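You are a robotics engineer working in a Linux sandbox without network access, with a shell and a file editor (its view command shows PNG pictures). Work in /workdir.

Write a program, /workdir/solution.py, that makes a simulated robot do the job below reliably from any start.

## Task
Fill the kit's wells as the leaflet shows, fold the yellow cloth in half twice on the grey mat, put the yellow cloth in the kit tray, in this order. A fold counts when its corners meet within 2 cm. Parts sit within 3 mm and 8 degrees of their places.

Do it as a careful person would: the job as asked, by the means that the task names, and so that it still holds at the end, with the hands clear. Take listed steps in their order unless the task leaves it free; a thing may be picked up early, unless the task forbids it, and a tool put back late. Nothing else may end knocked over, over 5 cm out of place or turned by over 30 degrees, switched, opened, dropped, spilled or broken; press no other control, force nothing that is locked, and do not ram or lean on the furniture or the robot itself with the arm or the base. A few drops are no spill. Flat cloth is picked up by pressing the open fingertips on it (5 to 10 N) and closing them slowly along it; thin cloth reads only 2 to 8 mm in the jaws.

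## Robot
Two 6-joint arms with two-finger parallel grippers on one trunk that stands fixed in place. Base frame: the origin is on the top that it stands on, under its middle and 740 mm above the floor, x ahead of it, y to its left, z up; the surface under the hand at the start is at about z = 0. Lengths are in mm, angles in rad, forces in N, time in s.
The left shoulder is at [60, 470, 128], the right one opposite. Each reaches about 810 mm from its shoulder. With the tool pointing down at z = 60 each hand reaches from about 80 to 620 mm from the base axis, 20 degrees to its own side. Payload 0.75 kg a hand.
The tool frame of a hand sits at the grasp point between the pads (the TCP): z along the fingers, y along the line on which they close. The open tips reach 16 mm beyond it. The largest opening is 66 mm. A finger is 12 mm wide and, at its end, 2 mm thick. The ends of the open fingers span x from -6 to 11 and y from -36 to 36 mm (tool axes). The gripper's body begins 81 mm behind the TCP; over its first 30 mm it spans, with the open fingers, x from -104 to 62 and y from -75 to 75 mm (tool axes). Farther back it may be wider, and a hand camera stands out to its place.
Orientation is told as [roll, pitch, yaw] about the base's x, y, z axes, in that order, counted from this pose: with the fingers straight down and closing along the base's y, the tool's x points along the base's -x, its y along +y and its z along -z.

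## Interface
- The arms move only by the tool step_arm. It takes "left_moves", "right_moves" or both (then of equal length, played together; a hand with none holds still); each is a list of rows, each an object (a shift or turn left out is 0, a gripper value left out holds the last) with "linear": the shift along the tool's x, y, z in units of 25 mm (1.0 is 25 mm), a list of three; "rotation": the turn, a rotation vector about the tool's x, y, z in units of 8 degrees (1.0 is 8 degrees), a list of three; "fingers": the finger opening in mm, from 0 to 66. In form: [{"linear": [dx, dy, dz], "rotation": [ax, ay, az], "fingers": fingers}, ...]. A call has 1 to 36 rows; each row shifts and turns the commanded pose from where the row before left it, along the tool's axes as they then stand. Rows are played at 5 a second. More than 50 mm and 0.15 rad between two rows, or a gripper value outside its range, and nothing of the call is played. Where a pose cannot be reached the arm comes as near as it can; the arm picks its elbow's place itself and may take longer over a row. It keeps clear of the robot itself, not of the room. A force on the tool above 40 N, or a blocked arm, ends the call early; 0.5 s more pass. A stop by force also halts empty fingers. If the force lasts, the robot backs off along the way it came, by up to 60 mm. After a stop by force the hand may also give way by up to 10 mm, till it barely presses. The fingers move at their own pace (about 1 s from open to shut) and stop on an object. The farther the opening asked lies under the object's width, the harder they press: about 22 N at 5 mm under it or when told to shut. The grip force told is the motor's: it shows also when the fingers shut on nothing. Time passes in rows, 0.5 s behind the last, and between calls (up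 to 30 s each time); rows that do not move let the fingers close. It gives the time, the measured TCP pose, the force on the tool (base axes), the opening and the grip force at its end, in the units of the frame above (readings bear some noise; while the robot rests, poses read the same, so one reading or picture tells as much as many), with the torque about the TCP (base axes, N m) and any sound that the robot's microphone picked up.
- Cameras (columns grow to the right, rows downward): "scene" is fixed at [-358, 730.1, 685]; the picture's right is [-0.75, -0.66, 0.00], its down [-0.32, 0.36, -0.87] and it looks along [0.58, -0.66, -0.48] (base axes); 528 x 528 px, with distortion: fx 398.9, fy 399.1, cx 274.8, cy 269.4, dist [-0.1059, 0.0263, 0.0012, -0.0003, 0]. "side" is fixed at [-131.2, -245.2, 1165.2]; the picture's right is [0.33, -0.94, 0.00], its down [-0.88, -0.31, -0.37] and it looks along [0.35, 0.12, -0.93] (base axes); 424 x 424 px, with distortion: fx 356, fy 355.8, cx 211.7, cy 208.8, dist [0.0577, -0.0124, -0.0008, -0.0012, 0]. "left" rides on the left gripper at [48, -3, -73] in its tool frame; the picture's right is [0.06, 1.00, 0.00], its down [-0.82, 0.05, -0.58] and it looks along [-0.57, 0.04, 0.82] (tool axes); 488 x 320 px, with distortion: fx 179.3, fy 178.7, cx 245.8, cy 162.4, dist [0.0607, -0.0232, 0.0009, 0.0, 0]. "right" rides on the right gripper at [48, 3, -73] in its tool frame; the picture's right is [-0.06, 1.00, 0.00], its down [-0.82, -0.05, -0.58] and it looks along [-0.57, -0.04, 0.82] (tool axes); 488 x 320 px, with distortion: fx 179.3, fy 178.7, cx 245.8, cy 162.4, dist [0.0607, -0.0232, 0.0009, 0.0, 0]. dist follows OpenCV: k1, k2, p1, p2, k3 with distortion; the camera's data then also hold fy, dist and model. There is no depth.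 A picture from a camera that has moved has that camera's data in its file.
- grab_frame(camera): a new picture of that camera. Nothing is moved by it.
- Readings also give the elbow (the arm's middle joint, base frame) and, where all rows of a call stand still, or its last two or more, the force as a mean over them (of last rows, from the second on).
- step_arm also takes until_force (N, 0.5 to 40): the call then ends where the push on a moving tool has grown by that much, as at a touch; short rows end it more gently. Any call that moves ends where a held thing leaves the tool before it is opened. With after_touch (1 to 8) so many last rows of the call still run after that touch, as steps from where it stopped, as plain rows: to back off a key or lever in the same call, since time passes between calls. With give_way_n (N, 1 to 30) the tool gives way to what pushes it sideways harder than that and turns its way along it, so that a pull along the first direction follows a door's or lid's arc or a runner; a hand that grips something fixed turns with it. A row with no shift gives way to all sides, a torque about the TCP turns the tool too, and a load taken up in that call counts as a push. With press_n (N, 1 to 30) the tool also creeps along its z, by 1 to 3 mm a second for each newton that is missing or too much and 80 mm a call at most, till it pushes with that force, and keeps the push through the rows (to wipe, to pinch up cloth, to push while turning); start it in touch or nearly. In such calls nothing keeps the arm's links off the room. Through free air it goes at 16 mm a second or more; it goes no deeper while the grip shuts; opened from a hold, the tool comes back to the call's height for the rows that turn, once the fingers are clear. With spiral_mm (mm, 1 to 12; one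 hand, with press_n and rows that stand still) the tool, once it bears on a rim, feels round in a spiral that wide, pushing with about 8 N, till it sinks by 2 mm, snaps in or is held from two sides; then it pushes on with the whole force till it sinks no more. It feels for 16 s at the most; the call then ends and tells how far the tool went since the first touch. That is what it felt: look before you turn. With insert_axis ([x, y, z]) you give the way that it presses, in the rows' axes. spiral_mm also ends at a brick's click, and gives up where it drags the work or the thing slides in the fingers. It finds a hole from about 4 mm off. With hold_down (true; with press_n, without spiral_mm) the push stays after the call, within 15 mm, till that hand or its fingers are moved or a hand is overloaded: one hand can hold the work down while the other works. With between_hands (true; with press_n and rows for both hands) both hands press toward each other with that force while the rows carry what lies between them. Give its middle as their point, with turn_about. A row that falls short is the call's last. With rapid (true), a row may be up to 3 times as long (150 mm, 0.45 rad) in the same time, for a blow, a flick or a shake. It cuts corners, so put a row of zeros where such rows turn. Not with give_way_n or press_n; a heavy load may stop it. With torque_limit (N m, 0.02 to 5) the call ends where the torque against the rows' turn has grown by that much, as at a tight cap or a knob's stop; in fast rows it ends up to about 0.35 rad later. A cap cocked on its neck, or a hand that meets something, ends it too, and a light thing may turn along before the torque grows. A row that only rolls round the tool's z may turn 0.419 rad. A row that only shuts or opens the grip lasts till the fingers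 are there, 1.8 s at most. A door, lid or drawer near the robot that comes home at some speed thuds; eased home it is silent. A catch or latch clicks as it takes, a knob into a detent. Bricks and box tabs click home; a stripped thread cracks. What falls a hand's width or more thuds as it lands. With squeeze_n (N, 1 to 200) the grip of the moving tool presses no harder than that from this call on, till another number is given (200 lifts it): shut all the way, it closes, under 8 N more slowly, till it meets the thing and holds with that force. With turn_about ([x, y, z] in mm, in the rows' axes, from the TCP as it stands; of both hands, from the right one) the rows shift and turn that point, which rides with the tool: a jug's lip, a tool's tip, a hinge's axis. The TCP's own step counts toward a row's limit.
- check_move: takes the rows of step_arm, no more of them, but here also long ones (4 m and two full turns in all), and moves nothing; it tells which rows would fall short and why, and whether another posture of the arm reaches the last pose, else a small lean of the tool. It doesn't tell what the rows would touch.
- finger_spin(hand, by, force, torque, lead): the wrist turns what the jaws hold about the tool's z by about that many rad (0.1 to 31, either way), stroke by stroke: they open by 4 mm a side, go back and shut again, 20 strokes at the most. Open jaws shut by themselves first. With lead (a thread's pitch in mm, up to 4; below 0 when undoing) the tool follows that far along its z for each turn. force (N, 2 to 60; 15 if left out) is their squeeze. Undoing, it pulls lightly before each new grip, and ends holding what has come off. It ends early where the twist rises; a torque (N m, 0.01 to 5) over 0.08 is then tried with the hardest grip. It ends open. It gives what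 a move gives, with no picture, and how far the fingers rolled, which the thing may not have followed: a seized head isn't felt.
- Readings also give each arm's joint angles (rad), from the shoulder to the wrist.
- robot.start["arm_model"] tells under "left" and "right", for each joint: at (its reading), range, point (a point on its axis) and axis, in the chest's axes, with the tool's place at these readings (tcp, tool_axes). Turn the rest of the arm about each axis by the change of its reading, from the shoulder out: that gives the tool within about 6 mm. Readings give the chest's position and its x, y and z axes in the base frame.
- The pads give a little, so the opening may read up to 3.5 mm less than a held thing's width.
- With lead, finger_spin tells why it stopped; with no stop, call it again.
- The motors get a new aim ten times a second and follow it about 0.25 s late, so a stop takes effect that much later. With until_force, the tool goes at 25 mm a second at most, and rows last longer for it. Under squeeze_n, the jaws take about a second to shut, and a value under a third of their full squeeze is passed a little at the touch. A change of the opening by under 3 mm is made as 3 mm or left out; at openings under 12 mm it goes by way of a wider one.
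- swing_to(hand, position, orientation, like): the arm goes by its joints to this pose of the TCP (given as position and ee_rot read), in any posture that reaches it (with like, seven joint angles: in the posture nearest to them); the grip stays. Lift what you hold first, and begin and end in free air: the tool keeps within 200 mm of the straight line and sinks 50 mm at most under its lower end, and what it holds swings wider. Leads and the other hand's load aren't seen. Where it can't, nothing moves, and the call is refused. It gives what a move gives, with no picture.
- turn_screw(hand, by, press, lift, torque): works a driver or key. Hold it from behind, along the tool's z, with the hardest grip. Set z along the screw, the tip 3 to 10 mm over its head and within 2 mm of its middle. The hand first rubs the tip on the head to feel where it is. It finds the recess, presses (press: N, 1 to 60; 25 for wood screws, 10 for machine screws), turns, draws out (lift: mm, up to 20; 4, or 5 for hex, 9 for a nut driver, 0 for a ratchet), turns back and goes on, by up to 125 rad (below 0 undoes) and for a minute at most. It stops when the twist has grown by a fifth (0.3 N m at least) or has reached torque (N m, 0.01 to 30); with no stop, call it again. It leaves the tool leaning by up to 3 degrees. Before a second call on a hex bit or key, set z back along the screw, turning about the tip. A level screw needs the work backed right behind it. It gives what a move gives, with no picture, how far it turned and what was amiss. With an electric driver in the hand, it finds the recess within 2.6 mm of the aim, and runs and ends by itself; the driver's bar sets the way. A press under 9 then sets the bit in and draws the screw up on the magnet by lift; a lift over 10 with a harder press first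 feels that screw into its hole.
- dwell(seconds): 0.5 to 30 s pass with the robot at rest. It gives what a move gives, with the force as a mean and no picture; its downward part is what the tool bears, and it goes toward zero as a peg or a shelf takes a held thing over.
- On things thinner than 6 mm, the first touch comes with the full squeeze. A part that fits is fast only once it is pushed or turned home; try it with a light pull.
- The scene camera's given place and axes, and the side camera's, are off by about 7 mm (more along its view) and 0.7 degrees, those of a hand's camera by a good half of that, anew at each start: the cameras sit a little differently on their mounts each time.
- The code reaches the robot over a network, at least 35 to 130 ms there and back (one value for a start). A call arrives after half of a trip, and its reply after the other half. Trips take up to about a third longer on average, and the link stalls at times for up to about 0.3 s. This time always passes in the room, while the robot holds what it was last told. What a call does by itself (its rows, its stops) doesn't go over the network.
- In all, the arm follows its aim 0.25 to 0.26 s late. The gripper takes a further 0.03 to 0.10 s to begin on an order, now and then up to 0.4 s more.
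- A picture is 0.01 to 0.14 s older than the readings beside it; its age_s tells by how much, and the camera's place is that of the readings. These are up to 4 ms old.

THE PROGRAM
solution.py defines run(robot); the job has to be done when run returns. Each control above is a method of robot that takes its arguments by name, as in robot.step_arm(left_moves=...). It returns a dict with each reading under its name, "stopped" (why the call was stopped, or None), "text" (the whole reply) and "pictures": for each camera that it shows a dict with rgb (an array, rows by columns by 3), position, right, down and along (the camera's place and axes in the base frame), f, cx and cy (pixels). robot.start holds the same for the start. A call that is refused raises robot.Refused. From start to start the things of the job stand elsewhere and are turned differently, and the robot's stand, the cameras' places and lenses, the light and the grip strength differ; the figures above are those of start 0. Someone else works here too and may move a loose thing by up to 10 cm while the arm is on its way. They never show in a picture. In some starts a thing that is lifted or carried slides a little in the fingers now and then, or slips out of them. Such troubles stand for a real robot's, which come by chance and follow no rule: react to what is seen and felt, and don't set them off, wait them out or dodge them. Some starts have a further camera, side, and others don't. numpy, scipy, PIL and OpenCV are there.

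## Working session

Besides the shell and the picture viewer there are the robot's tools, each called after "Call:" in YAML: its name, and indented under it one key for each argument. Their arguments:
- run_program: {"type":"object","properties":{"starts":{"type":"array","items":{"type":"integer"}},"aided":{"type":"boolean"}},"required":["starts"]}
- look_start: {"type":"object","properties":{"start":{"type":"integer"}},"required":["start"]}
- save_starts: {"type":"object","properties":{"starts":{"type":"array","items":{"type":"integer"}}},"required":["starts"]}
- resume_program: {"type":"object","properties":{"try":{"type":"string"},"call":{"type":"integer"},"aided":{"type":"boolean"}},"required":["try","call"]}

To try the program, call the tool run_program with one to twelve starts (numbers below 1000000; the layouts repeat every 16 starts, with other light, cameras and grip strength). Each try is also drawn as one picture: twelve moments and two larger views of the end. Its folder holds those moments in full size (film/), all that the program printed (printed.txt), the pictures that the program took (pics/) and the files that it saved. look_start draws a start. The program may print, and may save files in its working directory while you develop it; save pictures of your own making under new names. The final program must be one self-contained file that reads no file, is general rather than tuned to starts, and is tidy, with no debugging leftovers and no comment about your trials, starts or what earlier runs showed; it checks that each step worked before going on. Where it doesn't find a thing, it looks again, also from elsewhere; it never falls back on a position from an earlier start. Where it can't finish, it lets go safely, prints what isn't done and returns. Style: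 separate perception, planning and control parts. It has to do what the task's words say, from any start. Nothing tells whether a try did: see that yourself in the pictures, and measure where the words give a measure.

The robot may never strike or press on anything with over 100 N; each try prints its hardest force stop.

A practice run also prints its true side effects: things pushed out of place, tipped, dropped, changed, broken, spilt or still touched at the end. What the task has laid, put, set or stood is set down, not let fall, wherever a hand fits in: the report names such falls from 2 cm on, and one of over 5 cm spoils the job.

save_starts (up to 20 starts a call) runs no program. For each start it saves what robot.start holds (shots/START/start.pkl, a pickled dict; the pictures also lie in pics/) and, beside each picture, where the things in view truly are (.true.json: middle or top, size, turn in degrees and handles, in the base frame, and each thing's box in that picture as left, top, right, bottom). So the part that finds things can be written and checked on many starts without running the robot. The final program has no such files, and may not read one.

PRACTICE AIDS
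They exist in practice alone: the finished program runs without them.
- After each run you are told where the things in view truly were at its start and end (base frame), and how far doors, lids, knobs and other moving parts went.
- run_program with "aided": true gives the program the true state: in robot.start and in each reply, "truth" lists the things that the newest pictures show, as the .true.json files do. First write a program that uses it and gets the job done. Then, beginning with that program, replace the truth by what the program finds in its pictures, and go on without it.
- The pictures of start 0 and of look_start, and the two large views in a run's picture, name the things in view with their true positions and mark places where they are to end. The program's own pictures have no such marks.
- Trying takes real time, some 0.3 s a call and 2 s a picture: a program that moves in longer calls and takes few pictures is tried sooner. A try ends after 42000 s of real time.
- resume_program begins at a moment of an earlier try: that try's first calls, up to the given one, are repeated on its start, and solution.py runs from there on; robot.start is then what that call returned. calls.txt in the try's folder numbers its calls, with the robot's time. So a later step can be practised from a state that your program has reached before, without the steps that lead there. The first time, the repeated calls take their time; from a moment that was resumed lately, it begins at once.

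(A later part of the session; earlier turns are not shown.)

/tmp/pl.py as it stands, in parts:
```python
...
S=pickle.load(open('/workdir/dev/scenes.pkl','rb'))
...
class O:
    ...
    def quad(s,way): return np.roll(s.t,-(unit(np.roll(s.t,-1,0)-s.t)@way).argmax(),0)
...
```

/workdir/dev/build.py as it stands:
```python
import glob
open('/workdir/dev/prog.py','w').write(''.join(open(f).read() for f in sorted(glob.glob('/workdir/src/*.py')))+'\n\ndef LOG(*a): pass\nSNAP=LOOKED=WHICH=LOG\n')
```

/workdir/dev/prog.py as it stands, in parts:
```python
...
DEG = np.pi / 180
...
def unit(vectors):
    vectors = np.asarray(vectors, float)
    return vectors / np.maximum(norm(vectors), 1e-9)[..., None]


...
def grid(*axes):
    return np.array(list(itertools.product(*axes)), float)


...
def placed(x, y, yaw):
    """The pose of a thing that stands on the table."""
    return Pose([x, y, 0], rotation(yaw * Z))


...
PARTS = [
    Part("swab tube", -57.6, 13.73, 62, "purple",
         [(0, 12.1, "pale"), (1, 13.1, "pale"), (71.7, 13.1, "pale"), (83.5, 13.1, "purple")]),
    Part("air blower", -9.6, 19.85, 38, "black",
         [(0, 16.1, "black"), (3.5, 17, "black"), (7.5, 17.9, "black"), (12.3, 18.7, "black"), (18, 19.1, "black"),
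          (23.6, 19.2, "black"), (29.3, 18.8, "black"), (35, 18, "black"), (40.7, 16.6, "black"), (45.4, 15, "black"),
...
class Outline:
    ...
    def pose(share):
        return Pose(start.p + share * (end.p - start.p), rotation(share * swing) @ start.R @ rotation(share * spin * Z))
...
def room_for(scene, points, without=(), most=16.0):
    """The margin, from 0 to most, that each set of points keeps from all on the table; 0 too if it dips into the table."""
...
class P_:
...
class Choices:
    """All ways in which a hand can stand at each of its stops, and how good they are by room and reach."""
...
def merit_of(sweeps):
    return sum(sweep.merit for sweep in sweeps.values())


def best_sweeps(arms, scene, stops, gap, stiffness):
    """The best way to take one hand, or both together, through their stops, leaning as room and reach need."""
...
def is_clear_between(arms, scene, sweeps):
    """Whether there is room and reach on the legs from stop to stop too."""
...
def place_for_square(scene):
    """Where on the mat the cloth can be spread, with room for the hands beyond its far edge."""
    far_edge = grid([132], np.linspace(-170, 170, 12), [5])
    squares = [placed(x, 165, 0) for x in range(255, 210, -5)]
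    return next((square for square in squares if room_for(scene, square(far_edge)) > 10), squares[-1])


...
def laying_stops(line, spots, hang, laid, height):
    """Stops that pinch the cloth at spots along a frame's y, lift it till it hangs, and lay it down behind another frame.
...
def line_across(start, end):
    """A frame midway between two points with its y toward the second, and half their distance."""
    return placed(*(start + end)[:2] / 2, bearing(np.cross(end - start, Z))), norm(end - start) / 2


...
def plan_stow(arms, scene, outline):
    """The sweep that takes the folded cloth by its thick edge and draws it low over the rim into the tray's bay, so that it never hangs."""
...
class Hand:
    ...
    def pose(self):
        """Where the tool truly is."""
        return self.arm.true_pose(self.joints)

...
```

```bash
cd /workdir && cat src/45_find_cloth.py; cat exps/031.py; cat dev/cl.py dev/harness.py; cat /tmp/pl.py /tmp/pl2.py
```

```text
# ======================================================================================
# Perception: the cloth
# ======================================================================================

@dataclass(eq=False)
class Corner:
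    """A corner of the cloth's outline: its tip, the way into it, how much it looks like one of the cloth's own, and its place on the outline."""
    tip: np.ndarray
    inward: np.ndarray
    merit: float
    place: int


class Outline:
    """The outline of the cloth within a square round a spot, each place as the views from most nearly above show it."""

    def __init__(self, views, scene, spot, half, cell, height=1.5):
        self.origin, count = at_height(spot, height) - [half, half, 0], int(2 * half / cell)
        axis = (np.arange(count) + 0.5) * cell - 0.5
        points = self.origin + np.stack(np.meshgrid(axis, axis, [0]), -1)[:, :, 0]
        values, weights = [], []
        for view in views:
            pixels, sight = view.project(points).astype(np.float32), points - view.pose.p
            values.append(cv2.remap(view.yellowness, pixels, None, cv2.INTER_LINEAR))
            weights.append(view.lookup(view.hidden, pixels)[1] * (300 * sight[..., 2] / norm(sight) ** 2) ** 16)
        best = np.max(weights, 0)
        value = np.average(values, 0, np.array(weights) + 1e-30)
        value[(best == 0) | (abs(scene.leaflet.inverse()(points)) < LEAFLET_HALF + 9 * Z).all(-1)] = 0
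        size = (int(count * cell),) * 2
        self.unseen = cv2.copyMakeBorder(cv2.resize(np.uint8(best == 0), size)[1:-1, 1:-1], 1, 1, 1, 1, cv2.BORDER_CONSTANT, value=1)
        sheen = (value > 0.18) & (abs(scene.mat.inverse()(points)) < MAT_HALF + [-8, -8, 99]).all(-1)
        value = np.maximum(value, 0.6 * cv2.erode(np.uint8(sheen), np.ones((3, 3)), iterations=int(4 / cell)))
        mask = np.uint8(cv2.resize(value.astype(np.float32), size, interpolation=cv2.INTER_CUBIC) > 0.45)
        contours = cv2.findContours(mask, cv2.RETR_EXTERNAL, cv2.CHAIN_APPROX_NONE)[0]
        contour = max(contours, key=cv2.contourArea, default=np.zeros((1, 1, 2), np.int32))
        self.area = cv2.contourArea(contour)
        self.mask = cv2.drawContours(np.zeros_like(mask), [contour], 0, 1, -1)
        self.centre = self.origin * [1, 1, 0] + np.r_[np.argwhere(self.mask).mean(0)[::-1], 0]
        self.points = self.origin * [1, 1, 0] + self.evened(contour[::-1, 0])
        self.sure = self.at(cv2.dilate(self.unseen, np.ones((7, 7))), self.points) == 0

    @staticmethod
    def evened(contour):
        """Points 1 mm apart on a closed line of cells."""
        line = gaussian_filter1d(contour.astype(float), 1, axis=0, mode="wrap")
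        line = np.r_[line, line[:1]]
        run = np.r_[0, np.cumsum(norm(np.diff(line, axis=0)))]
        steps = np.arange(0, max(run[-1], 1))
        return np.c_[np.interp(steps, run, line[:, 0]), np.interp(steps, run, line[:, 1]), 0 * steps]

    def at(self, image, points):
        cells = np.clip(np.rint(points - self.origin).astype(int), 0, len(image) - 1)
        return image[cells[..., 1], cells[..., 0]]

    def along(self, place, steps):
        return self.points[(place + np.asarray(steps)) % len(self.points)]

    def corners(self):
        """The outline's outward corners, anticlockwise: the sharp ones, and those whose tip is tucked in."""
        places, found = np.arange(len(self.points)), []
        for step, corner_at in ((12, self.sharp_corner), (40, self.blunt_corner)):
            ahead, behind = (unit(self.along(places, sign * step) - self.points) for sign in (1, -1))
            opening = np.arctan2(np.cross(ahead, behind)[:, 2], (ahead * behind).sum(1)) % (2 * np.pi)
            sharpest = (opening == minimum_filter1d(opening, 7 + 2 * step, mode="wrap")) & (opening < 150 * DEG)
            found += map(corner_at, np.flatnonzero(sharpest & minimum_filter1d(self.sure, 31, mode="wrap")))
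        kept = []
        for corner in sorted(found, key=lambda corner: -corner.merit):
            if all(norm(self.points[corner.place] - self.points[other.place]) > 28 for other in kept):
                kept.append(corner)
        return sorted(kept, key=lambda corner: corner.place)

    def arms_at(self, place, first, last):
        """The outline's two stretches on either side of a place: their middles and ways, the angle between them and how crooked they are."""
        arms = np.array([self.along(place, sign * np.arange(first, last)) for sign in (1, -1)])
        half = (last - first) // 2
        middles, ways = arms.mean(1), unit(arms[:, half:].mean(1) - arms[:, :half].mean(1))
        angle = np.arctan2(np.cross(*ways)[2], ways[0] @ ways[1]) % (2 * np.pi)
        return middles, ways, angle, abs(np.cross(arms - middles[:, None], ways[:, None])[..., 2]).mean()

    def sharp_corner(self, place):
        middles, ways, angle, crooked = self.arms_at(place, 4, 27)
        blunt = abs(np.cross(self.points[place] - middles, ways)[:, 2]).mean()
        merit = np.exp(-((angle - 88 * DEG) / (30 * DEG)) ** 2 - (crooked / 0.8) ** 2 - (blunt / 3.5) ** 2)
        return Corner(self.points[place], unit(ways.sum(0)), merit, place)

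    def blunt_corner(self, place):
        middles, ways, angle, crooked = self.arms_at(place, 30, 90)
        if abs(angle - 88 * DEG) > 45 * DEG:
            return self.sharp_corner(place)
        tip = middles[0] + ways[0] * np.cross(middles[1] - middles[0], ways[1])[2] / np.sin(angle)
        merit = 0.6 * np.exp(-((angle - 85 * DEG) / (30 * DEG)) ** 2 - (crooked / 2) ** 2 - (norm(self.points - tip).min() / 25) ** 2)
        return Corner(tip, unit(ways.sum(0)), merit, place) if merit > 0.1 else self.sharp_corner(place)

    def edge(self, first, second):
        """The outline from one corner on to another."""
        return np.r_[[first.tip], self.along(first.place, np.arange(30, (second.place - first.place) % len(self.points) - 29)), [second.tip]]

    def foothold(self, tip, inner, gap):
        """The place nearest to a corner at which both fingertips, open by gap along inner, stand on the cloth; None if there is none."""
        axes = np.array([inner, np.cross(Z, inner)])
        steps = grid(np.arange(10, 75, 1.5), np.arange(-54, 55, 1.5))
        feet = np.r_[[(-gap / 2 - 7, 0)], grid([-gap / 2, gap / 2], [-13, 13])] @ axes
        steps = steps[self.at(self.mask, tip + steps[:, None] @ axes + feet).all(1)]
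        return tip + steps[(abs(steps) @ [2.5, 1]).argmin()] @ axes if len(steps) else None

    def side_line(self, start, end):
        """The straight line, in homogeneous form, that fits the outline between two of its corners."""
        x, y, _ = placed(*start[:2], bearing(end - start)).inverse()(self.points).T
        near = self.points[(abs(y) < 25) & (x > 15) & (x < norm(end - start) - 15)]
        along_x, along_y, x, y = cv2.fitLine(np.float32(np.r_[near, [start, end]][:, :2]), cv2.DIST_HUBER, 0, 0.01, 0.001).ravel().astype(float)
        return np.cross([x, y, 1], [along_x, along_y, 0])

    def quad(self, way):
        """The points in which the lines of the four sides meet, anticlockwise, the first side running most nearly in this way."""
        turn = cv2.minAreaRect(self.points[:, :2].astype(np.float32))[2] * DEG
        tips = self.points[(self.points @ heading(turn + (np.arange(4) + 0.5) * np.pi / 2).T).argmax(0)]
        lines = np.array([self.side_line(*ends) for ends in zip(tips, np.roll(tips, -1, 0))])
        meets = np.cross(np.roll(lines, 1, 0), lines)
        tips = np.nan_to_num(meets / (meets[:, 2:] + 1e-9)) * [1, 1, 0]
        return np.roll(tips, -(unit(np.roll(tips, -1, 0) - tips) @ way).argmax(), 0)

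    def shape(self, way, depth=np.inf):
        """The lengths of the quad's sides, how far its first and last corner are from square, and how far the outline strays from it within a depth of these."""
        tips = self.quad(way)
        sides = np.roll(tips, -1, 0) - tips
        beyond = np.cross(self.points[:, None] - tips, unit(sides))[..., 2]
        stray = abs(beyond.max(1))[-beyond[:, 3] < depth].max(initial=0)
        return norm(sides), np.arcsin(abs(unit(sides[[0, 2]]) @ unit(sides[3])).max()), stray

    def is_spread(self):
        """Whether the cloth lies flat and square, but for a tuck in its far edge."""
        (right, _, left, near), skew, stray = self.shape(X, 180)
        return 280 < near < 312 and min(left, right) > 215 and skew < 8 * DEG and stray < 11

    def is_flat(self):
        sides, skew, stray = self.shape(X)
        return sides.min() > 286 and sides.max() < 312 and skew < 3.5 * DEG and stray < 8

    def has_moved(self, view):
        """Whether a view shows bare table well inside the outline."""
        inside = np.argwhere(cv2.erode(self.mask, np.ones((21, 21)))[::4, ::4])[:, ::-1] * 4
        values, seen = view.lookup(view.yellowness, view.project(self.origin + np.c_[inside, np.zeros(len(inside))]))
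        LOG("bare", seen.sum(), (values[seen] < 0.12).sum())
        return (values[seen] < 0.12).sum() > 25 + 0.03 * seen.sum()
import sys; sys.path.insert(0,'/workdir/dev')
from cl import *
def body(r):
    d,scene,views=resumed(r,'025_start62')
    c=Cloth(d,scene,views); c.look(np.array([200,80,0]),90)
    sw=plan_second_fold(c.arms,scene,c.outline)
    if not c.lay(sw,'fold2',0.7,0.8,0,P_.press2): return
    r.stage='fold2'; c.look_behind(sw)
    if stack(r,'RESULT2')>45: return
    sw=plan_stow(c.arms,scene,c.outline)
    if not c.lay(sw,'stow',0.7,1.5,1,P_.stow_press): return
    r.stage='stow'; c.look_behind(sw); stack(r,'RESULT3')
run=harnessed(body)
"""cloth experiment helpers"""
import os,re,pickle
from harness import *
from prog import *
START=int(re.search(r'start(\d+)',os.getcwd()).group(1)) if 'start' in os.getcwd() else 0
def ints(a): return np.round(a).astype(int).tolist()
def truth(r,d,tag=None):
    d.look('scene'); C=r.off(r.corners()); t=r.truth['yellow cloth']
    if tag: r.say(tag,ints(C),'sides',ints(norm(C-np.roll(C,1,0))),t['lies_open'],t['top_z'])
    return C
def hooks(r,d):
    r.keep.update(looks=[],snaps=[]); r.stage='heap'
    def which(c):
        dist=norm((r.off(r.corners())-c.tip)[:,:2]); return f'c{dist.argmin()}@{dist.min():.0f} m{c.merit:.2f}'
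    def looked(c,n):
        idx=[i for i,x in enumerate(r.calls) if x['name']=='grab_frame'][-n]; C=r.off(r.corners()); t=r.truth['yellow cloth']; s,sk,st=c.outline.shape(X)
        r.keep['looks'].append((r.stage,idx,len(r.calls))); D=norm(C[:,None]-C)[np.triu_indices(4,1)]
        r.say('LOOK',r.stage,n,ints(C),ints(np.sort(D)),t['lies_open'],t['top_z'],'| seen',round(c.outline.area/900),ints(s),round(sk/DEG),round(st),'MB',__import__('resource').getrusage(0).ru_maxrss//1024)
    def snap(tag,frame=None,names=('left','right')):
        n0=len(r.calls); [d.look(n) for n in names or ('scene',)]; r.keep['snaps'].append((tag,n0,len(r.calls)))
        if frame: r.say(tag,ints(frame.inverse()(r.off(r.corners()))),[ints(frame.inverse()(h.pose(TIP))) for h in d.hands.values()],[h.gap for h in d.hands.values()])
    P.WHICH,P.LOOKED,P.SNAP=which,looked,snap
def parts_first(r):
    d=Driver(r); scene,views=survey(d)
    tc=r.truth['kit tray']['centre']; r.off=scene.tray*placed(tc[0],tc[1],0).inverse()
    r.keep.update(arms=d.arms,scene=scene,off=r.off); say=P.LOG; P.LOG=lambda *a: r.say(*a) if a[0] in('again','SHORT') else None
    for part in PARTS: scene.parts[part]=search_part(views,part,scene) or Pose(r.off(at_height(r.truth[part.name]['centre'],0)))
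    d.move({'left':PARKS['left']})
    k=Kit(d,scene)
    try:
        for part in PARTS: k.fill(part)
    except Unfinished as e: r.say('PARTS FAILED',e); d.grip({'right':66}); k.load=np.zeros((0,3)); k.move(k.hand.goal.shifted(120*Z))
    k.travel(PARKS['right'],66); P.LOG=say; hooks(r,d)
    return d,scene,views
def resumed(r,run):
    L=pickle.load(open(f'/workdir/runs/{run}/log.pkl','rb')); k=L['keep']
    class R: start=L['calls'][0]['reply']
    d=Driver(R()); d.robot=r
    for n,h in d.hands.items(): h.arm=d.arms[n]=k['arms'][n]
    d.take(r.dwell(seconds=.5))
    for n in d.hands: d.synchronise(n)
    r.off=k['off']; r.keep.update(arms=d.arms,scene=k['scene'],off=r.off); r.calls[0]=L['calls'][0]; hooks(r,d)
    return d,k['scene'],[d.look('left')]
def apart(r):
    C=r.corners(); return np.sort(norm(C[:,None]-C)[np.triu_indices(4,1)])
class TimeUp(BaseException): pass
def stack(r,tag,frame=None):
    C=r.off(r.corners()); r.say(tag,ints(apart(r)),ints((C-C.mean(0)*[1,1,0])),'flat',round(max(norm((C[:,None]-C)[...,:2]).ravel())))
    return apart(r)[-1]
import sys,pickle,time,traceback,shutil
sys.path.insert(0,'/workdir/dev')
import numpy as np
import prog as P
np.set_printoptions(precision=1,suppress=True,linewidth=200)
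class Proxy:
    """records every call; keeps the truth; say() writes to log.txt"""
    def __init__(s,robot):
        s._r=robot; s.start=robot.start; s.Refused=robot.Refused; s.calls=[]; s.truth={}; s.t0=time.time(); s.time=0; s.f=open('log.txt','w'); s.keep={}; s.n=0
        s._note('start',{},robot.start); shutil.copy('/workdir/dev/prog.py','prog_used.py')
    def _note(s,name,kw,r):
        for t in r.get('truth',[]) or []:
            if 'centre' in t and not(t['name']=='leaflet' and t['centre'][1]>500): s.truth[t['name']]=t
        s.time=r.get('time',s.time); s.last=r
        s.calls.append(dict(name=name,kw=kw,reply=dict(r),truth=dict(s.truth),time=s.time))
    def __getattr__(s,name):
        if name.startswith('_'): raise AttributeError(name)
        def call(**kw):
            r=getattr(s._r,name)(**kw); s.n+=1; s._note(name,kw,r)
            if r.get('stopped') and 'until_force' not in kw: s.say('STOP',r['stopped'][:150])
            return r
        return call
    def say(s,*a): print(f'[{s.n} {s.time:.0f}s]',*a,file=s.f,flush=True)
    def corners(s): return np.array(s.truth['yellow cloth']['own_corners'])
    def save(s): pickle.dump(dict(calls=s.calls,keep=s.keep),open('log.pkl','wb')); s.say('real',round(time.time()-s.t0))
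def harnessed(body):
    def run(robot):
        r=Proxy(robot); P.LOG=r.say; P.ROBOT=r
        try: body(r)
        except BaseException: r.say(traceback.format_exc()); print(traceback.format_exc().splitlines()[-1][:80])
        finally: r.save()
    return run
import sys; sys.path.insert(0,'/workdir/dev')
from an import *
import time
S=pickle.load(open('/workdir/dev/scenes.pkl','rb'))
P.LOG=lambda *a: print('   ',*[str(x).replace('array','') for x in a])
class O:
    def __init__(s,c,hx,hy):
        s.t=np.array(c)+np.array([[-hx,-hy,0],[hx,-hy,0],[hx,hy,0],[-hx,hy,0]],float); s.points=np.concatenate([np.linspace(a,b,300) for a,b in zip(s.t,np.roll(s.t,-1,0))])
    def quad(s,way): return np.roll(s.t,-(unit(np.roll(s.t,-1,0)-s.t)@way).argmax(),0)
for k in map(int,sys.argv[1:]):
    arms,sc=S[k]; sc.parts={p:sc.tray*p.well for p in PARTS}; sq=place_for_square(sc); print('layout',k,sq.p); t=time.time()
    u=plan_unroll(arms,sc,O(sq.p-20*X,130,148)); sh=u[1]['left'].poses[1].p-u[1]['left'].poses[0].p
    a=plan_first_fold(arms,sc,O(sq.p+sh,148,148)); e=np.mean([s.poses[-1](TIP) for s in a.values()],0)*[1,1,0]
    b=plan_second_fold(arms,sc,O(e-50*X,74,148)); e=b['left'].poses[-1](TIP)*[1,1,0]
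    c=plan_stow(arms,sc,O(e+45*Y,74,74)); plan_stow(arms,sc,O(e+45*Y,74,74),placed(205,35,-np.pi/2)); print('   t',round(time.time()-t))
exec(open('/tmp/pl.py').read().split('for k in map')[0])
class R(O):
    def __init__(s,pose,hx,hy): O.__init__(s,[0,0,0],hx,hy); s.t=pose(s.t)
for k in map(int,sys.argv[1:]):
    arms,sc=S[k]; sc.parts={p:sc.tray*p.well for p in PARTS}; sq=place_for_square(sc); g=gate_of(sc); print('layout',k,sq.p,g.p,round(g.yaw/DEG)); t=time.time()
    a=plan_first_fold(arms,sc,O(sq.p+[-60,30,0],148,148)); e=np.mean([s.poses[-1](TIP) for s in a.values()],0)*[1,1,0]
    for pl in ((110, 10, -15), (110, 20, -30), (130, 20, -30), (120, 30, -45),(100,0,-30),(90,20,-15)):
        laid=g*placed(-pl[0],pl[1],pl[2]*DEG); print('  ',pl,laid.p)
        b=plan_second_fold(arms,sc,O(e-50*X,74,148),[laid])
        if b: plan_stow(arms,sc,R(laid*placed(-45,0,0),74,74))
    print('   t',round(time.time()-t))
```

```bash
cd /workdir && python3 dev/build.py && cat > /tmp/pl3.py <<'E'
exec(open('/tmp/pl.py').read().split('for k in map')[0])
class R(O):
    def __init__(s,pose,hx,hy): O.__init__(s,[0,0,0],hx,hy); s.t=pose(s.t)
def why(arms,sc,stops,gap):
    out={}
    for n,own in stops.items():
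        out[n]=[[int(max(st[3].max(),-999)) for st in Choices(arms[n],sc,own,gap,side).stages] for side in (1,-1)]
    return out
def stops2(S_,laid):
    o=R(S_,74,148); tips=o.quad(-Y); sides=tips[[1,2]]-tips[[0,3]]
    line,half=line_across(*tips[[0,3]]+sides/2-P_.offset2*unit(sides))
    return laying_stops(line,{"right":half-P_.inset2,"left":P_.inset2-half},155-P_.gap2/2,laid,P_.height2)
if __name__=='__main__':
  for k in map(int,sys.argv[1:]):
    arms,sc=S[k]; sc.parts={p:sc.tray*p.well for p in PARTS}; print('layout',k)
    for S_ in (placed(225,80,0),placed(205,80,0),placed(230,85,-25*DEG),placed(215,85,-25*DEG)):
        st=stops2(S_,placed(160,40,-160*DEG)); st={n:s[:2] for n,s in st.items()}
        print(S_.p,round(S_.yaw/DEG),{n:s[0].point for n,s in st.items()},why(arms,sc,st,54),round(merit_of(best_sweeps(arms,sc,st,54,20))))
    for laid in [placed(x,y,h*DEG) for x,y,h in ((180,30,-120),(160,30,-140),(150,40,-160),(140,40,180),(160,20,180),(175,10,-160))]:
        st=stops2(placed(215,85,-25*DEG),laid); print(laid.p,round(laid.yaw/DEG),why(arms,sc,st,54),round(merit_of(best_sweeps(arms,sc,st,54,20))))
E
time python3 /tmp/pl3.py 2 8
```

```text
layout 2
[225.  80.   0.] 0 {'right': array([281.,  85.,   0.]), 'left': array([169.,  85.,   0.])} {'right': [[-7, -2], [-6, -2]], 'left': [[0, 0], [0, 0]]} -556
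[205.  80.   0.] 0 {'right': array([261.,  85.,   0.]), 'left': array([149.,  85.,   0.])} {'right': [[-5, -2], [-5, -2]], 'left': [[0, 0], [0, 0]]} -556
[230.  85.   0.] -25 {'right': array([282.9,  65.9,   0. ]), 'left': array([181.4, 113.2,   0. ])} {'right': [[-508, -2], [-508, -2]], 'left': [[0, 0], [0, 0]]} -515
[215.  85.   0.] -25 {'right': array([267.9,  65.9,   0. ]), 'left': array([166.4, 113.2,   0. ])} {'right': [[-3, -2], [-4, -2]], 'left': [[0, 0], [0, 0]]} -19
[180.  30.   0.] -120 {'right': [[-3, -2, -4, -4, -2, 0, 0], [-4, -2, -4, -4, -2, 0, 0]], 'left': [[0, 0, 0, 0, 0, 0, 0], [0, 0, 0, 0, 0, 0, -1]]} -106
[160.  30.   0.] -140 {'right': [[-3, -2, -3, -2, -1, 0, 0], [-4, -2, -3, -2, -1, 0, 0]], 'left': [[0, 0, 0, 0, 0, 0, -3], [0, 0, -2, -2, -1, 0, -5]]} -1093
[150.  40.   0.] -160 {'right': [[-3, -2, -1, 0, 0, 0, 0], [-4, -2, -1, -1, 0, 0, 0]], 'left': [[0, 0, 0, 0, 0, 0, -1], [0, 0, -1, -2, -2, -7, -3]]} -91
[140.  40.   0.] 180 {'right': [[-3, -2, 0, 0, 0, -2, -17], [-4, -2, 0, 0, 0, 0, -17]], 'left': [[0, 0, 0, 0, 0, 0, 0], [0, 0, 0, 0, 0, -1, -2]]} -114
[160.  20.   0.] 180 {'right': [[-3, -2, 0, 0, 0, -2, -2], [-4, -2, 0, 0, 0, 0, 0]], 'left': [[0, 0, 0, 0, 0, 0, 0], [0, 0, 0, 0, 0, 0, -1]]} -1086
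[175.  10.   0.] -160 {'right': [[-3, -2, -1, 0, 0, 0, -1], [-4, -2, -1, 0, 0, 0, 0]], 'left': [[0, 0, 0, 0, 0, 0, 0], [0, 0, -1, -1, -2, -9, -7]]} -92
layout 8
[225.  80.   0.] 0 {'right': array([281.,  85.,   0.]), 'left': array([169.,  85.,   0.])} {'right': [[-8, -2], [-7, -2]], 'left': [[0, 0], [0, 0]]} -557
[205.  80.   0.] 0 {'right': array([261.,  85.,   0.]), 'left': array([149.,  85.,   0.])} {'right': [[-6, -2], [-5, -2]], 'left': [[0, 0], [0, 0]]} -537
[230.  85.   0.] -25 {'right': array([282.9,  65.9,   0. ]), 'left': array([181.4, 113.2,   0. ])} {'right': [[-510, -2], [-509, -2]], 'left': [[0, 0], [0, 0]]} -516
[215.  85.   0.] -25 {'right': array([267.9,  65.9,   0. ]), 'left': array([166.4, 113.2,   0. ])} {'right': [[-13, -2], [-6, -2]], 'left': [[0, 0], [0, 0]]} -25
[180.  30.   0.] -120 {'right': [[-13, -2, -4, -4, -2, 0, 0], [-6, -2, -4, -4, -2, 0, 0]], 'left': [[0, 0, 0, 0, 0, 0, 0], [0, 0, 0, 0, 0, 0, -1]]} -1085
[160.  30.   0.] -140 {'right': [[-13, -2, -3, -2, -1, 0, 0], [-6, -2, -3, -2, -1, 0, 0]], 'left': [[0, 0, 0, 0, 0, 0, -3], [0, 0, -2, -2, -1, 0, -4]]} -1091
[150.  40.   0.] -160 {'right': [[-13, -2, -1, -1, 0, 0, 0], [-6, -2, -1, -1, 0, 0, 0]], 'left': [[0, 0, 0, 0, 0, 0, -1], [0, 0, -2, -2, -2, -5, -4]]} -106
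[140.  40.   0.] 180 {'right': [[-13, -2, 0, 0, 0, -6, -999], [-6, -2, 0, 0, 0, 0, -999]], 'left': [[0, 0, 0, 0, 0, 0, 0], [0, 0, 0, 0, 0, -1, -3]]} -1055
[160.  20.   0.] 180 {'right': [[-13, -2, 0, 0, 0, -4, -10], [-6, -2, 0, 0, 0, 0, -2]], 'left': [[0, 0, 0, 0, 0, 0, 0], [0, 0, 0, 0, 0, -1, -2]]} -1110
[175.  10.   0.] -160 {'right': [[-13, -2, -2, 0, 0, 0, -1], [-6, -2, -2, 0, 0, 0, -1]], 'left': [[0, 0, 0, 0, 0, 0, 0], [0, 0, -2, -2, -2, -7, -5]]} -104
real	0m24.775s
user	0m24.620s
sys	0m0.194s
```

```bash
cd /workdir && cat > /tmp/pl4.py <<'E'
exec(open('/tmp/pl3.py').read().split("if __name__")[0])
P.LOG=lambda *a: None
print({k:(np.round(v[1].leaflet.p[:2]).tolist(),round(v[1].leaflet.yaw/DEG),np.round(v[1].tray.p[:2]).tolist()) for k,v in S.items()})
def m(arms,sc,st,gap):
    sw=best_sweeps(arms,sc,st,gap,20); x=round(merit_of(sw))
    return x if x<IMPOSSIBLE or is_clear_between(arms,sc,sw) else -499
for k in map(int,sys.argv[1:]):
    arms,sc=S[k]; sc.parts={p:sc.tray*p.well for p in PARTS}; sq=place_for_square(sc); print('layout',k)
    o=O(sq.p+[-60,30,0],148,148); tips=o.quad(X)
    line, half = line_across(*tips[[0, 3]] + (148 - P_.offset1) * unit(tips[[1, 2]] - tips[[0, 3]]))
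    spots = {"right": P_.inset1 - half, "left": half - P_.inset1}
    for h1 in (-25,-40,-55):
        for x,y in ((195,85),(215,85),(195,105),(215,105),(235,105),(215,125)):
            S_=placed(x,y,h1*DEG); laid=S_*placed(50,0,0)
            a=m(arms,sc,laying_stops(line,spots,155-P_.gap1/2,laid,P_.height1),44)
            b=m(arms,sc,{n:s[:2] for n,s in stops2(S_,placed(160,40,-160*DEG)).items()},54)
            print('  ',h1,x,y,a,b,'room',room_for(sc,S_(grid([-74,0,74],[-148,148],[3]))),flush=True)
E
(python3 /tmp/pl4.py 2 > /tmp/a.txt & python3 /tmp/pl4.py 8 > /tmp/b.txt; wait); cat /tmp/a.txt; tail -n +2 /tmp/b.txt
```

```text
{0: ([525.0, -66.0], 1, [125.0, -220.0]), 1: ([527.0, -74.0], 0, [125.0, -220.0]), 2: ([497.0, 30.0], -3, [123.0, -221.0]), 3: ([528.0, -100.0], 0, [125.0, -224.0]), 4: ([504.0, -135.0], -1, [128.0, -220.0]), 5: ([527.0, -130.0], -2, [126.0, -221.0]), 6: ([525.0, -69.0], 0, [124.0, -221.0]), 7: ([533.0, -90.0], 1, [130.0, -219.0]), 8: ([475.0, -70.0], 0, [74.0, -220.0]), 9: ([506.0, -96.0], -1, [120.0, -218.0]), 10: ([536.0, -86.0], -1, [125.0, -220.0]), 11: ([527.0, -72.0], 0, [125.0, -222.0]), 13: ([514.0, -86.0], -4, [132.0, -220.0]), 14: ([518.0, -38.0], 0, [121.0, -221.0]), 15: ([533.0, -118.0], -1, [125.0, -218.0])}
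layout 2
   -25 195 85 -65 -16 room 13.209244462523444
   -25 215 85 -40 -19 room 13.44608866408403
   -25 195 105 -49 -517 room 14.420738033138221
   -25 215 105 -37 -520 room 16.0
   -25 235 105 -46 -1531 room 16.0
   -25 215 125 -33 -1530 room 16.0
   -40 195 85 -65 -14 room 0.0
   -40 215 85 -60 -13 room 15.030691958254792
   -40 195 105 -50 -15 room 7.31393232213231
   -40 215 105 -54 -13 room 16.0
   -40 235 105 -66 -17 room 15.795035615678112
   -40 215 125 -39 -19 room 16.0
   -55 195 85 -64 -538 room 16.0
   -55 215 85 -61 -1539 room 16.0
   -55 195 105 -67 -1551 room 16.0
   -55 215 105 -57 -1551 room 16.0
   -55 235 105 -69 -1547 room 2.9597666262511777
   -55 215 125 -57 -1549 room 16.0
layout 8
   -25 195 85 -73 -19 room 11.991039646105108
   -25 215 85 -64 -25 room 12.673367950439825
   -25 195 105 -58 -517 room 14.420738033138221
   -25 215 105 -50 -521 room 16.0
   -25 235 105 -42 -1530 room 16.0
   -25 215 125 -38 -1531 room 16.0
   -40 195 85 -84 -13 room 0.0
   -40 215 85 -1068 -15 room 8.14216409902076
   -40 195 105 -71 -14 room 7.31393232213231
   -40 215 105 -499 -22 room 16.0
   -40 235 105 -1055 -24 room 16.0
   -40 215 125 -73 -24 room 16.0
   -55 195 85 -1089 -540 room 14.227019883275903
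   -55 215 85 -1080 -1542 room 0.0
   -55 195 105 -89 -1553 room 14.063024189778933
   -55 215 105 -100 -1551 room 0.0
   -55 235 105 -1065 -1547 room 0.0
   -55 215 125 -73 -1549 room 6.502498796062753
```

```bash
cd /workdir && cat > /tmp/pl5.py <<'E'
exec(open('/tmp/pl4.py').read().split("for k in map")[0].replace('print({k','({k'))
for k in map(int,sys.argv[1:]):
    arms,sc=S[k]; sc.parts={p:sc.tray*p.well for p in PARTS}; print('layout',k)
    for h2 in (-125,-140,-155,-170):
        for x,y in ((150,30),(170,30),(190,30),(150,55),(170,55),(190,55),(160,80)):
            laid=placed(x,y,h2*DEG)
            b=m(arms,sc,stops2(placed(210,112,-38*DEG),laid),54)
            sw=plan_stow(arms,sc,R(laid*placed(-48,0,0),74,74)) if b>-400 else None
            print('  ',h2,x,y,b,sw and round(merit_of(sw)),flush=True)
E
(python3 /tmp/pl5.py 2 > /tmp/a.txt & python3 /tmp/pl5.py 8 > /tmp/b.txt; wait); paste /tmp/a.txt /tmp/b.txt
```

```text
layout 2	layout 8
   -125 150 30 -1073 None	   -125 150 30 -1086 None
   -125 170 30 -1071 None	   -125 170 30 -1085 None
   -125 190 30 -90 -16	   -125 190 30 -69 -16
   -125 150 55 -1071 None	   -125 150 55 -1081 None
   -125 170 55 -72 -16	   -125 170 55 -82 -16
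   -125 190 55 -57 -16	   -125 190 55 -61 -16
   -125 160 80 -61 -16	   -125 160 80 -66 -17
   -140 150 30 -1088 None	   -140 150 30 -1076 None
   -140 170 30 -76 -17	   -140 170 30 -80 -17
   -140 190 30 -62 -17	   -140 190 30 -75 -16
   -140 150 55 -75 -18	   -140 150 55 -76 -17
   -140 170 55 -61 -17	   -140 170 55 -68 -17
   -140 190 55 -61 -17	   -140 190 55 -76 -16
   -140 160 80 -70 -18	   -140 160 80 -65 -17
   -155 150 30 -77 -27	   -155 150 30 -87 -30
   -155 170 30 -80 -19	   -155 170 30 -77 -20
   -155 190 30 -83 -19	   -155 190 30 -72 -18
   -155 150 55 -80 -19	   -155 150 55 -85 -18
   -155 170 55 -84 -19	   -155 170 55 -71 -18
   -155 190 55 -85 -19	   -155 190 55 -75 -18
   -155 160 80 -72 -19	   -155 160 80 -77 -18
   -170 150 30 -1097 None	   -170 150 30 -2105 None
   -170 170 30 -1093 None	   -170 170 30 -1104 None
   -170 190 30 -1092 None	   -170 190 30 -1106 None
   -170 150 55 -1096 None	   -170 150 55 -2106 None
   -170 170 55 -1094 None	   -170 170 55 -1111 None
   -170 190 55 -1096 None	   -170 190 55 -1104 None
   -170 160 80 -1081 None	   -170 160 80 -1098 None
```

```bash
cd /workdir && cat exps/025.py; grep -n "def fold" -A22 runs/025_start62/prog_used.py; grep -n "class P_" -A10 runs/025_start62/prog_used.py; cat dev/ed.py; cat runs/025_start62/log.txt | cut -c1-230
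```

```text
import sys; sys.path.insert(0,'/workdir/dev')
from cl import *
def body(r):
    k=START%12
    d,scene,views=parts_first(r)
    c=Cloth(d,scene,views); look=c.look
    def capped(*a,**kw):
        look(*a,**kw)
        if r.time>600 and r.stage=='open': raise TimeUp
    c.look=capped
    press=8+5*(k%2); r.say('press2',press,'square',c.square.p)
    STOW=[(16,1,44,9),(16,0,44,9),(10,1,36,5),(30,0,44,12)]
    try:
        c.look(c.outline.centre,130)
        for trial in range(4):
            r.stage='open'
            if not c.flatten(): continue
            r.say('FLAT'); r.stage='fold1'
            if not (c.fold(True) or c.fold(True)): continue
            r.say('RESULT1',ints(apart(r)[:2]))
            if apart(r)[1]>45: continue
            r.stage='fold2'; P_.hands2=1 if (k//2+trial)%3==2 else 2
            if P_.hands2==2 and not plan_fold(c.arms,scene,c.outline,False): P_.hands2=1
            for P_.press2 in (press,15,20):
                r.say('press2',P_.press2,'hands',P_.hands2)
                if c.fold(False): break
            else: continue
            worst=stack(r,f'RESULT2 hands {P_.hands2}')
            for j in range(2):
                if worst>50: break
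                last=j==1 or r.time>580
                v=(k+j*(1+k//4)+trial)%4; P_.stow_inset,P_.stow_keep,P_.stow_gap,P_.stow_press=STOW[v]; r.stage=f'stow{v}'
                sw=plan_stow(c.arms,scene,c.outline,None if last else placed(205,75,np.pi/2))
                if not c.lay(sw,r.stage,0.7,1.5,P_.stow_keep,P_.stow_press): r.say('no stow',bool(sw)); break
                c.look(scene.tray([-40,0,0]),50,'right') if last else c.look(np.array([200,30,0]),90)
                worst=stack(r,f'RESULT3 v{v} tray {last}')
                if last: return
            if r.time>480: return
    except TimeUp: r.say('time up')
run=harnessed(body)
2098:    def fold(self, first):
2099-        sweeps = plan_fold(self.arms, self.scene, self.outline, first)
2100-        done = self.lay(sweeps, f"fold{2 - first}", *((0.7, 0.8, 0, 6) if first else (3.4, 0.8, 0, P_.press2)))
2101-        self.look(np.array([200, 80 if first else 30, 0]) if done else self.outline.centre, 90)
2102-        return done
2103-
2104-
2105-def LOG(*a): pass
2106-SNAP=LOOKED=WHICH=LOG
1192:class P_:
1193-    gap, fold_gap, stow_gap = 40, 44, 44
1194-    height = 6
1195-    inset1, inset2, offset1, offset2, height1, height2, lean1, lean2 = 20, 18, 2.5, 3, 7, 9, 0, 0
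1196-    hands2, press2 = 2, 9
1197-    stow_inset, stow_keep, stow_press, stow_height = 16, 1, 7, 10
1198-    rounds = 12
1199-
1200-
1201-@dataclass
1202-class Stop:
def sub(f,a,b):
    f='/workdir/src/'+f if '/' not in f else f
    s=open(f).read(); assert s.count(a)==1,(f,a,s.count(a)); open(f,'w').write(s.replace(a,b))
def block(f,start,end,new):
    f='/workdir/src/'+f if '/' not in f else f
    s=open(f).read(); a=s.index(start); b=s.index(end,a+1) if end else len(s); open(f,'w').write(s[:a]+new+s[b:])
[27 23s] agreeing [352, 2362]
[106 137s] press2 8 square [240. 165.   0.]
[114 144s] LOOK heap 4 [[45, 129, 8], [109, 61, 1], [86, 5, 12], [231, 152, 1]] [62, 94, 130, 153, 188, 208] 0.3 64.0 | seen 28 [190, 93, 202, 194] 20 45 MB 313
[114 144s] DRAG left [230.3 149.1   0. ] [395. 295.   0.] c3@4 m0.84
[116 148s] bare 714 0
[119 152s] touch left [-0.2 -0.6  2.3] [ 0.2 -1.6  9.2]
[121 161s] pinched l [-0.2 -0.4  2.2] 12N gap 4.3
[123 163s] open hang [[-90, 103, 1], [-108, -73, 14], [176, -119, 1], [162, 148, 16]] [[160, 138, 34], [17, -498, 218]] [2.8, 65.9]
[126 166s] landed {'left': (array([-1.8,  0.1, -0.3]), 2.9)}
[136 178s] LOOK open 4 [[149, 267, 1], [132, 92, 14], [416, 46, 1], [402, 324, 1]] [177, 259, 279, 288, 347, 357] 0.77 52.0 | seen 74 [288, 291, 304, 182] 22 10 MB 317
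[136 178s] SLIDE left [132.2  88.9   0. ] [  11.6 -131.4    0. ] c1@3 m0.77
[138 181s] bare 1946 0
[141 185s] touch left [ 0.2 -0.3  1.9] [-0.2 -0.3  8.8]
[143 190s] slid [(array([184.6,  18.3,   2.8]), array([-1.5, 10.6,  7.5]))]
[152 199s] LOOK open 4 [[94, 186, 1], [192, -43, 14], [423, 45, 1], [347, 321, 1]] [248, 250, 286, 287, 358, 396] 0.89 28.0 | seen 84 [288, 264, 275, 283] 12 17 MB 319
[152 199s] SPREAD -1 False -47 ('left', 'right') [(array([ 95.2, 185.7]), 'c0@1 m0.82'), (array([191. , -45.9]), 'c1@3 m0.93')]
[156 211s] bare 2219 0
[157 211s] bare 683 0
[160 215s] touch left [ 0.9 -1.   2.6] [ 0.1  1.2 11.5]
[160 215s] touch right [ 1.3 -0.4  1.5] [-1.3  0.2  4.5]
[162 224s] pinched l [-1.4 -0.5  2.4] 10N gap 2.9 r [-1.1 -0.9  1.2] 8N gap 2.9
[165 228s] open hang [[120, 119, 283], [118, -128, 276], [152, -150, 55], [146, 137, 50]] [[125, 106, 299], [127, -122, 298]] [2.7, 2.8]
[168 234s] landed {'left': (array([-0.1,  0. ,  0.7]), 2.7), 'right': (array([-0.2, -0.2, -2.9]), 2.8)}
[179 249s] LOOK open 4 [[124, 286, 1], [119, 28, 1], [360, 17, 1], [371, 309, 1]] [241, 248, 258, 292, 358, 378] 0.81 27.0 | seen 78 [236, 297, 252, 283] 2 9 MB 326
[179 249s] SPREAD 1 True -47 ('right', 'left') [(array([357.6,  18. ]), 'c2@2 m0.71'), (array([368.5, 306.7]), 'c3@3 m0.79')]
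[183 260s] bare 2165 0
[184 260s] bare 1888 0
[187 264s] touch right [ 1.9 -0.7  1.3] [ 0.  -0.2  3.2]
[187 264s] touch left [ 0.2 -0.3  2.3] [1.4 0.6 6.8]
[189 272s] pinched r [0.6 1.7 0.9] 6N gap 3.2 l [-0.3  0.2  2.1] 8N gap 3.2
[192 276s] open hang [[-187, 146, 49], [-197, -138, 44], [-178, -140, 276], [-170, 150, 281]] [[-176, 137, 300], [-172, -130, 294]] [2.9, 2.9]
[194 282s] landed {'right': (array([-0.3,  0.1, -1.3]), 2.4), 'left': (array([ 0.1, -0.2, -0.2]), 2.9)}
[206 296s] LOOK open 4 [[92, 309, 1], [92, 16, 1], [386, 27, 1], [326, 309, 2]] [234, 289, 293, 294, 375, 407] 0.92 20.0 | seen 89 [279, 292, 263, 294] 1 5 MB 333
[206 296s] FLAT
[206 296s] FOLD [265.  80.   0.] -29 {'right': array([   0.,    0., -100.]), 'left': array([   0.,    0., -100.])}
[210 309s] bare 3004 0
[211 309s] bare 1127 0
[218 316s] touch right [0.5 0.5 1.5] [ 0.5 -1.2  3.6]
[218 316s] touch left [ 0.5 -1.1  2.4] [ 0.5  1.1 16.2]
[220 325s] pinched r [-0.5  0.4  1.2] 7N gap 3.8 l [1.  0.3 2.4] 10N gap 4.1
[222 325s] fold1 pinch [[107, 309, 1], [107, 16, 1], [367, 21, 1], [321, 309, 1]] [[233, 291, 3], [235, 39, 1]] [4.1, 3.8]
[225 329s] fold1 hang [[89, 226, 17], [97, -66, 15], [99, -67, 10], [92, 229, 15]] [[97, 208, 147], [99, -45, 145]] [2.8, 2.1]
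[227 334s] landed {'right': (array([-0.1,  1. ,  0.5]), 2.1), 'left': (array([-0.1, -0.4,  0.5]), 2.8)}
[229 334s] fold1 land [[134, 225, 3], [133, -68, 3], [137, -70, 3], [132, 228, 2]] [[265, 205, 7], [265, -45, 7]] [2.8, 2.1]
[241 350s] LOOK fold1 4 [[134, 225, 3], [133, -68, 3], [137, -70, 3], [132, 228, 2]] [4, 4, 293, 295, 296, 298] 0.52 12.0 | seen 49 [147, 295, 149, 298] 1 5 MB 338
[241 350s] RESULT1 [4, 4]
[241 350s] FOLD [205.  85.   0.] -65 {'right': array([-12.,  -0., -99.]), 'left': array([-47.,  -0., -88.])}
[241 350s] press2 8 hands 2
[241 350s] FOLD [205.  85.   0.] -65 {'right': array([-12.,  -0., -99.]), 'left': array([-47.,  -0., -88.])}
[245 365s] bare 1046 0
[246 365s] bare 2045 0
[250 370s] touch right [-0.1 -0.5  2.1] [1.3 2.5 6.2]
[250 370s] touch left [ 0.1 -0.6  3.5] [0.7 0.2 6.1]
[252 380s] pinched r [-0.3 -0.8  1.9] 10N gap 7.6 l [ 1.4 -0.5  3. ] 10N gap 3.8
[254 380s] fold2 pinch [[131, 204, 3], [129, -48, 2], [134, -55, 4], [129, 207, 2]] [[258, 76, 6], [147, 74, 2]] [3.8, 7.6]
[257 383s] fold2 hang [[137, -60, 13], [135, -86, 15], [143, -90, 2], [143, -62, 8]] [[257, -82, 146], [148, -84, 143]] [3.6, 3.9]
[260 389s] landed {'right': (array([1.1, 1.3, 1.2]), 5.2), 'left': (array([-0.6,  0.4,  0.8]), 4.5)}
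[262 389s] fold2 land [[128, -29, 1], [138, -46, 8], [140, -52, 6], [132, -44, 1]] [[259, 85, 10], [151, 86, 10]] [4.5, 5.2]
[274 412s] LOOK fold2 4 [[137, -20, 1], [145, -32, 8], [150, -42, 6], [142, -34, 1]] [8, 10, 12, 15, 16, 25] 0.27 20.0 | seen 26 [156, 147, 151, 156] 3 7 MB 344
[274 412s] RESULT2 hands 2 [8, 10, 12, 15, 16, 25] [[-6, 12, 1], [-2, -2, 1], [6, -9, 6], [1, 0, 8]] flat 25
[277 421s] bare 786 0
[282 426s] touch right [-0.8  1.7  5.3] [0.6 2.4 2. ]
[284 430s] pinched r [-0.  -0.7  3.8] 2N gap 3.1
[285 430s] stow2 pinch [[139, -24, 1], [147, -39, 8], [152, -47, 6], [144, -38, 1]] [[299, 409, 213], [200, 89, 6]] [65.9, 3.1]
[287 434s] stow2 hang [[140, -47, 13], [136, -81, 6], [138, -80, 4], [146, -50, 10]] [[298, 409, 213], [201, -89, 142]] [65.9, 2.9]
[290 439s] landed {'right': (array([-0.4, -1.4, -2.4]), 3.1)}
[291 439s] stow2 land [[129, -32, 1], [141, -60, 9], [138, -56, 4], [142, -36, 1]] [[298, 409, 213], [205, 74, 8]] [65.9, 3.1]
[303 454s] LOOK stow2 4 [[129, -33, 1], [140, -58, 9], [139, -56, 5], [142, -37, 1]] [5, 14, 20, 23, 25, 28] 0.26 23.0 | seen 25 [159, 147, 147, 148] 5 11 MB 349
[303 454s] RESULT3 v2 tray False [5, 14, 20, 23, 25, 28] [[-8, 13, 1], [5, 9, 1], [1, -10, 5], [2, -12, 9]] flat 27
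[306 462s] bare 874 0
[309 467s] touch right [1.2 2.9 3.4] [0.6 7.8 7. ]
[311 470s] STOP stopped in row 3 (right hand): the held thing left the tool; the commanded pose is now the measured one
[312 476s] pinched r [1.1 1.9 3.3] 7N gap 4.6
[313 476s] stow3 pinch [[128, -42, 1], [150, -51, 9], [139, -66, 7], [141, -46, 1]] [[300, 409, 213], [209, 60, 4]] [65.9, 4.6]
[315 484s] stow3 hang [[28, -276, 5], [56, -344, 31], [121, -268, 6], [116, -137, 5]] [[300, 409, 213], [88, -322, 143]] [65.9, 2.1]
[317 488s] landed {'right': (array([0.2, 0.8, 0.2]), 2.1)}
[318 488s] stow3 land [[23, -264, 13], [42, -265, 9], [123, -268, 10], [123, -145, 5]] [[300, 409, 213], [90, -157, 14]] [65.9, 2.1]
[329 498s] LOOK stow3 4 [[23, -264, 13], [41, -266, 8], [123, -269, 11], [123, -145, 5]] [19, 82, 100, 124, 146, 155] 0.24 50.0 | seen 22 [155, 176, 129, 129] 28 17 MB 355
[329 498s] RESULT3 v3 tray True [19, 82, 100, 124, 146, 155] [[45, 91, 5], [-36, -30, 8], [46, -33, 11], [-54, -28, 13]] flat 155
[329 498s] real 2578
```

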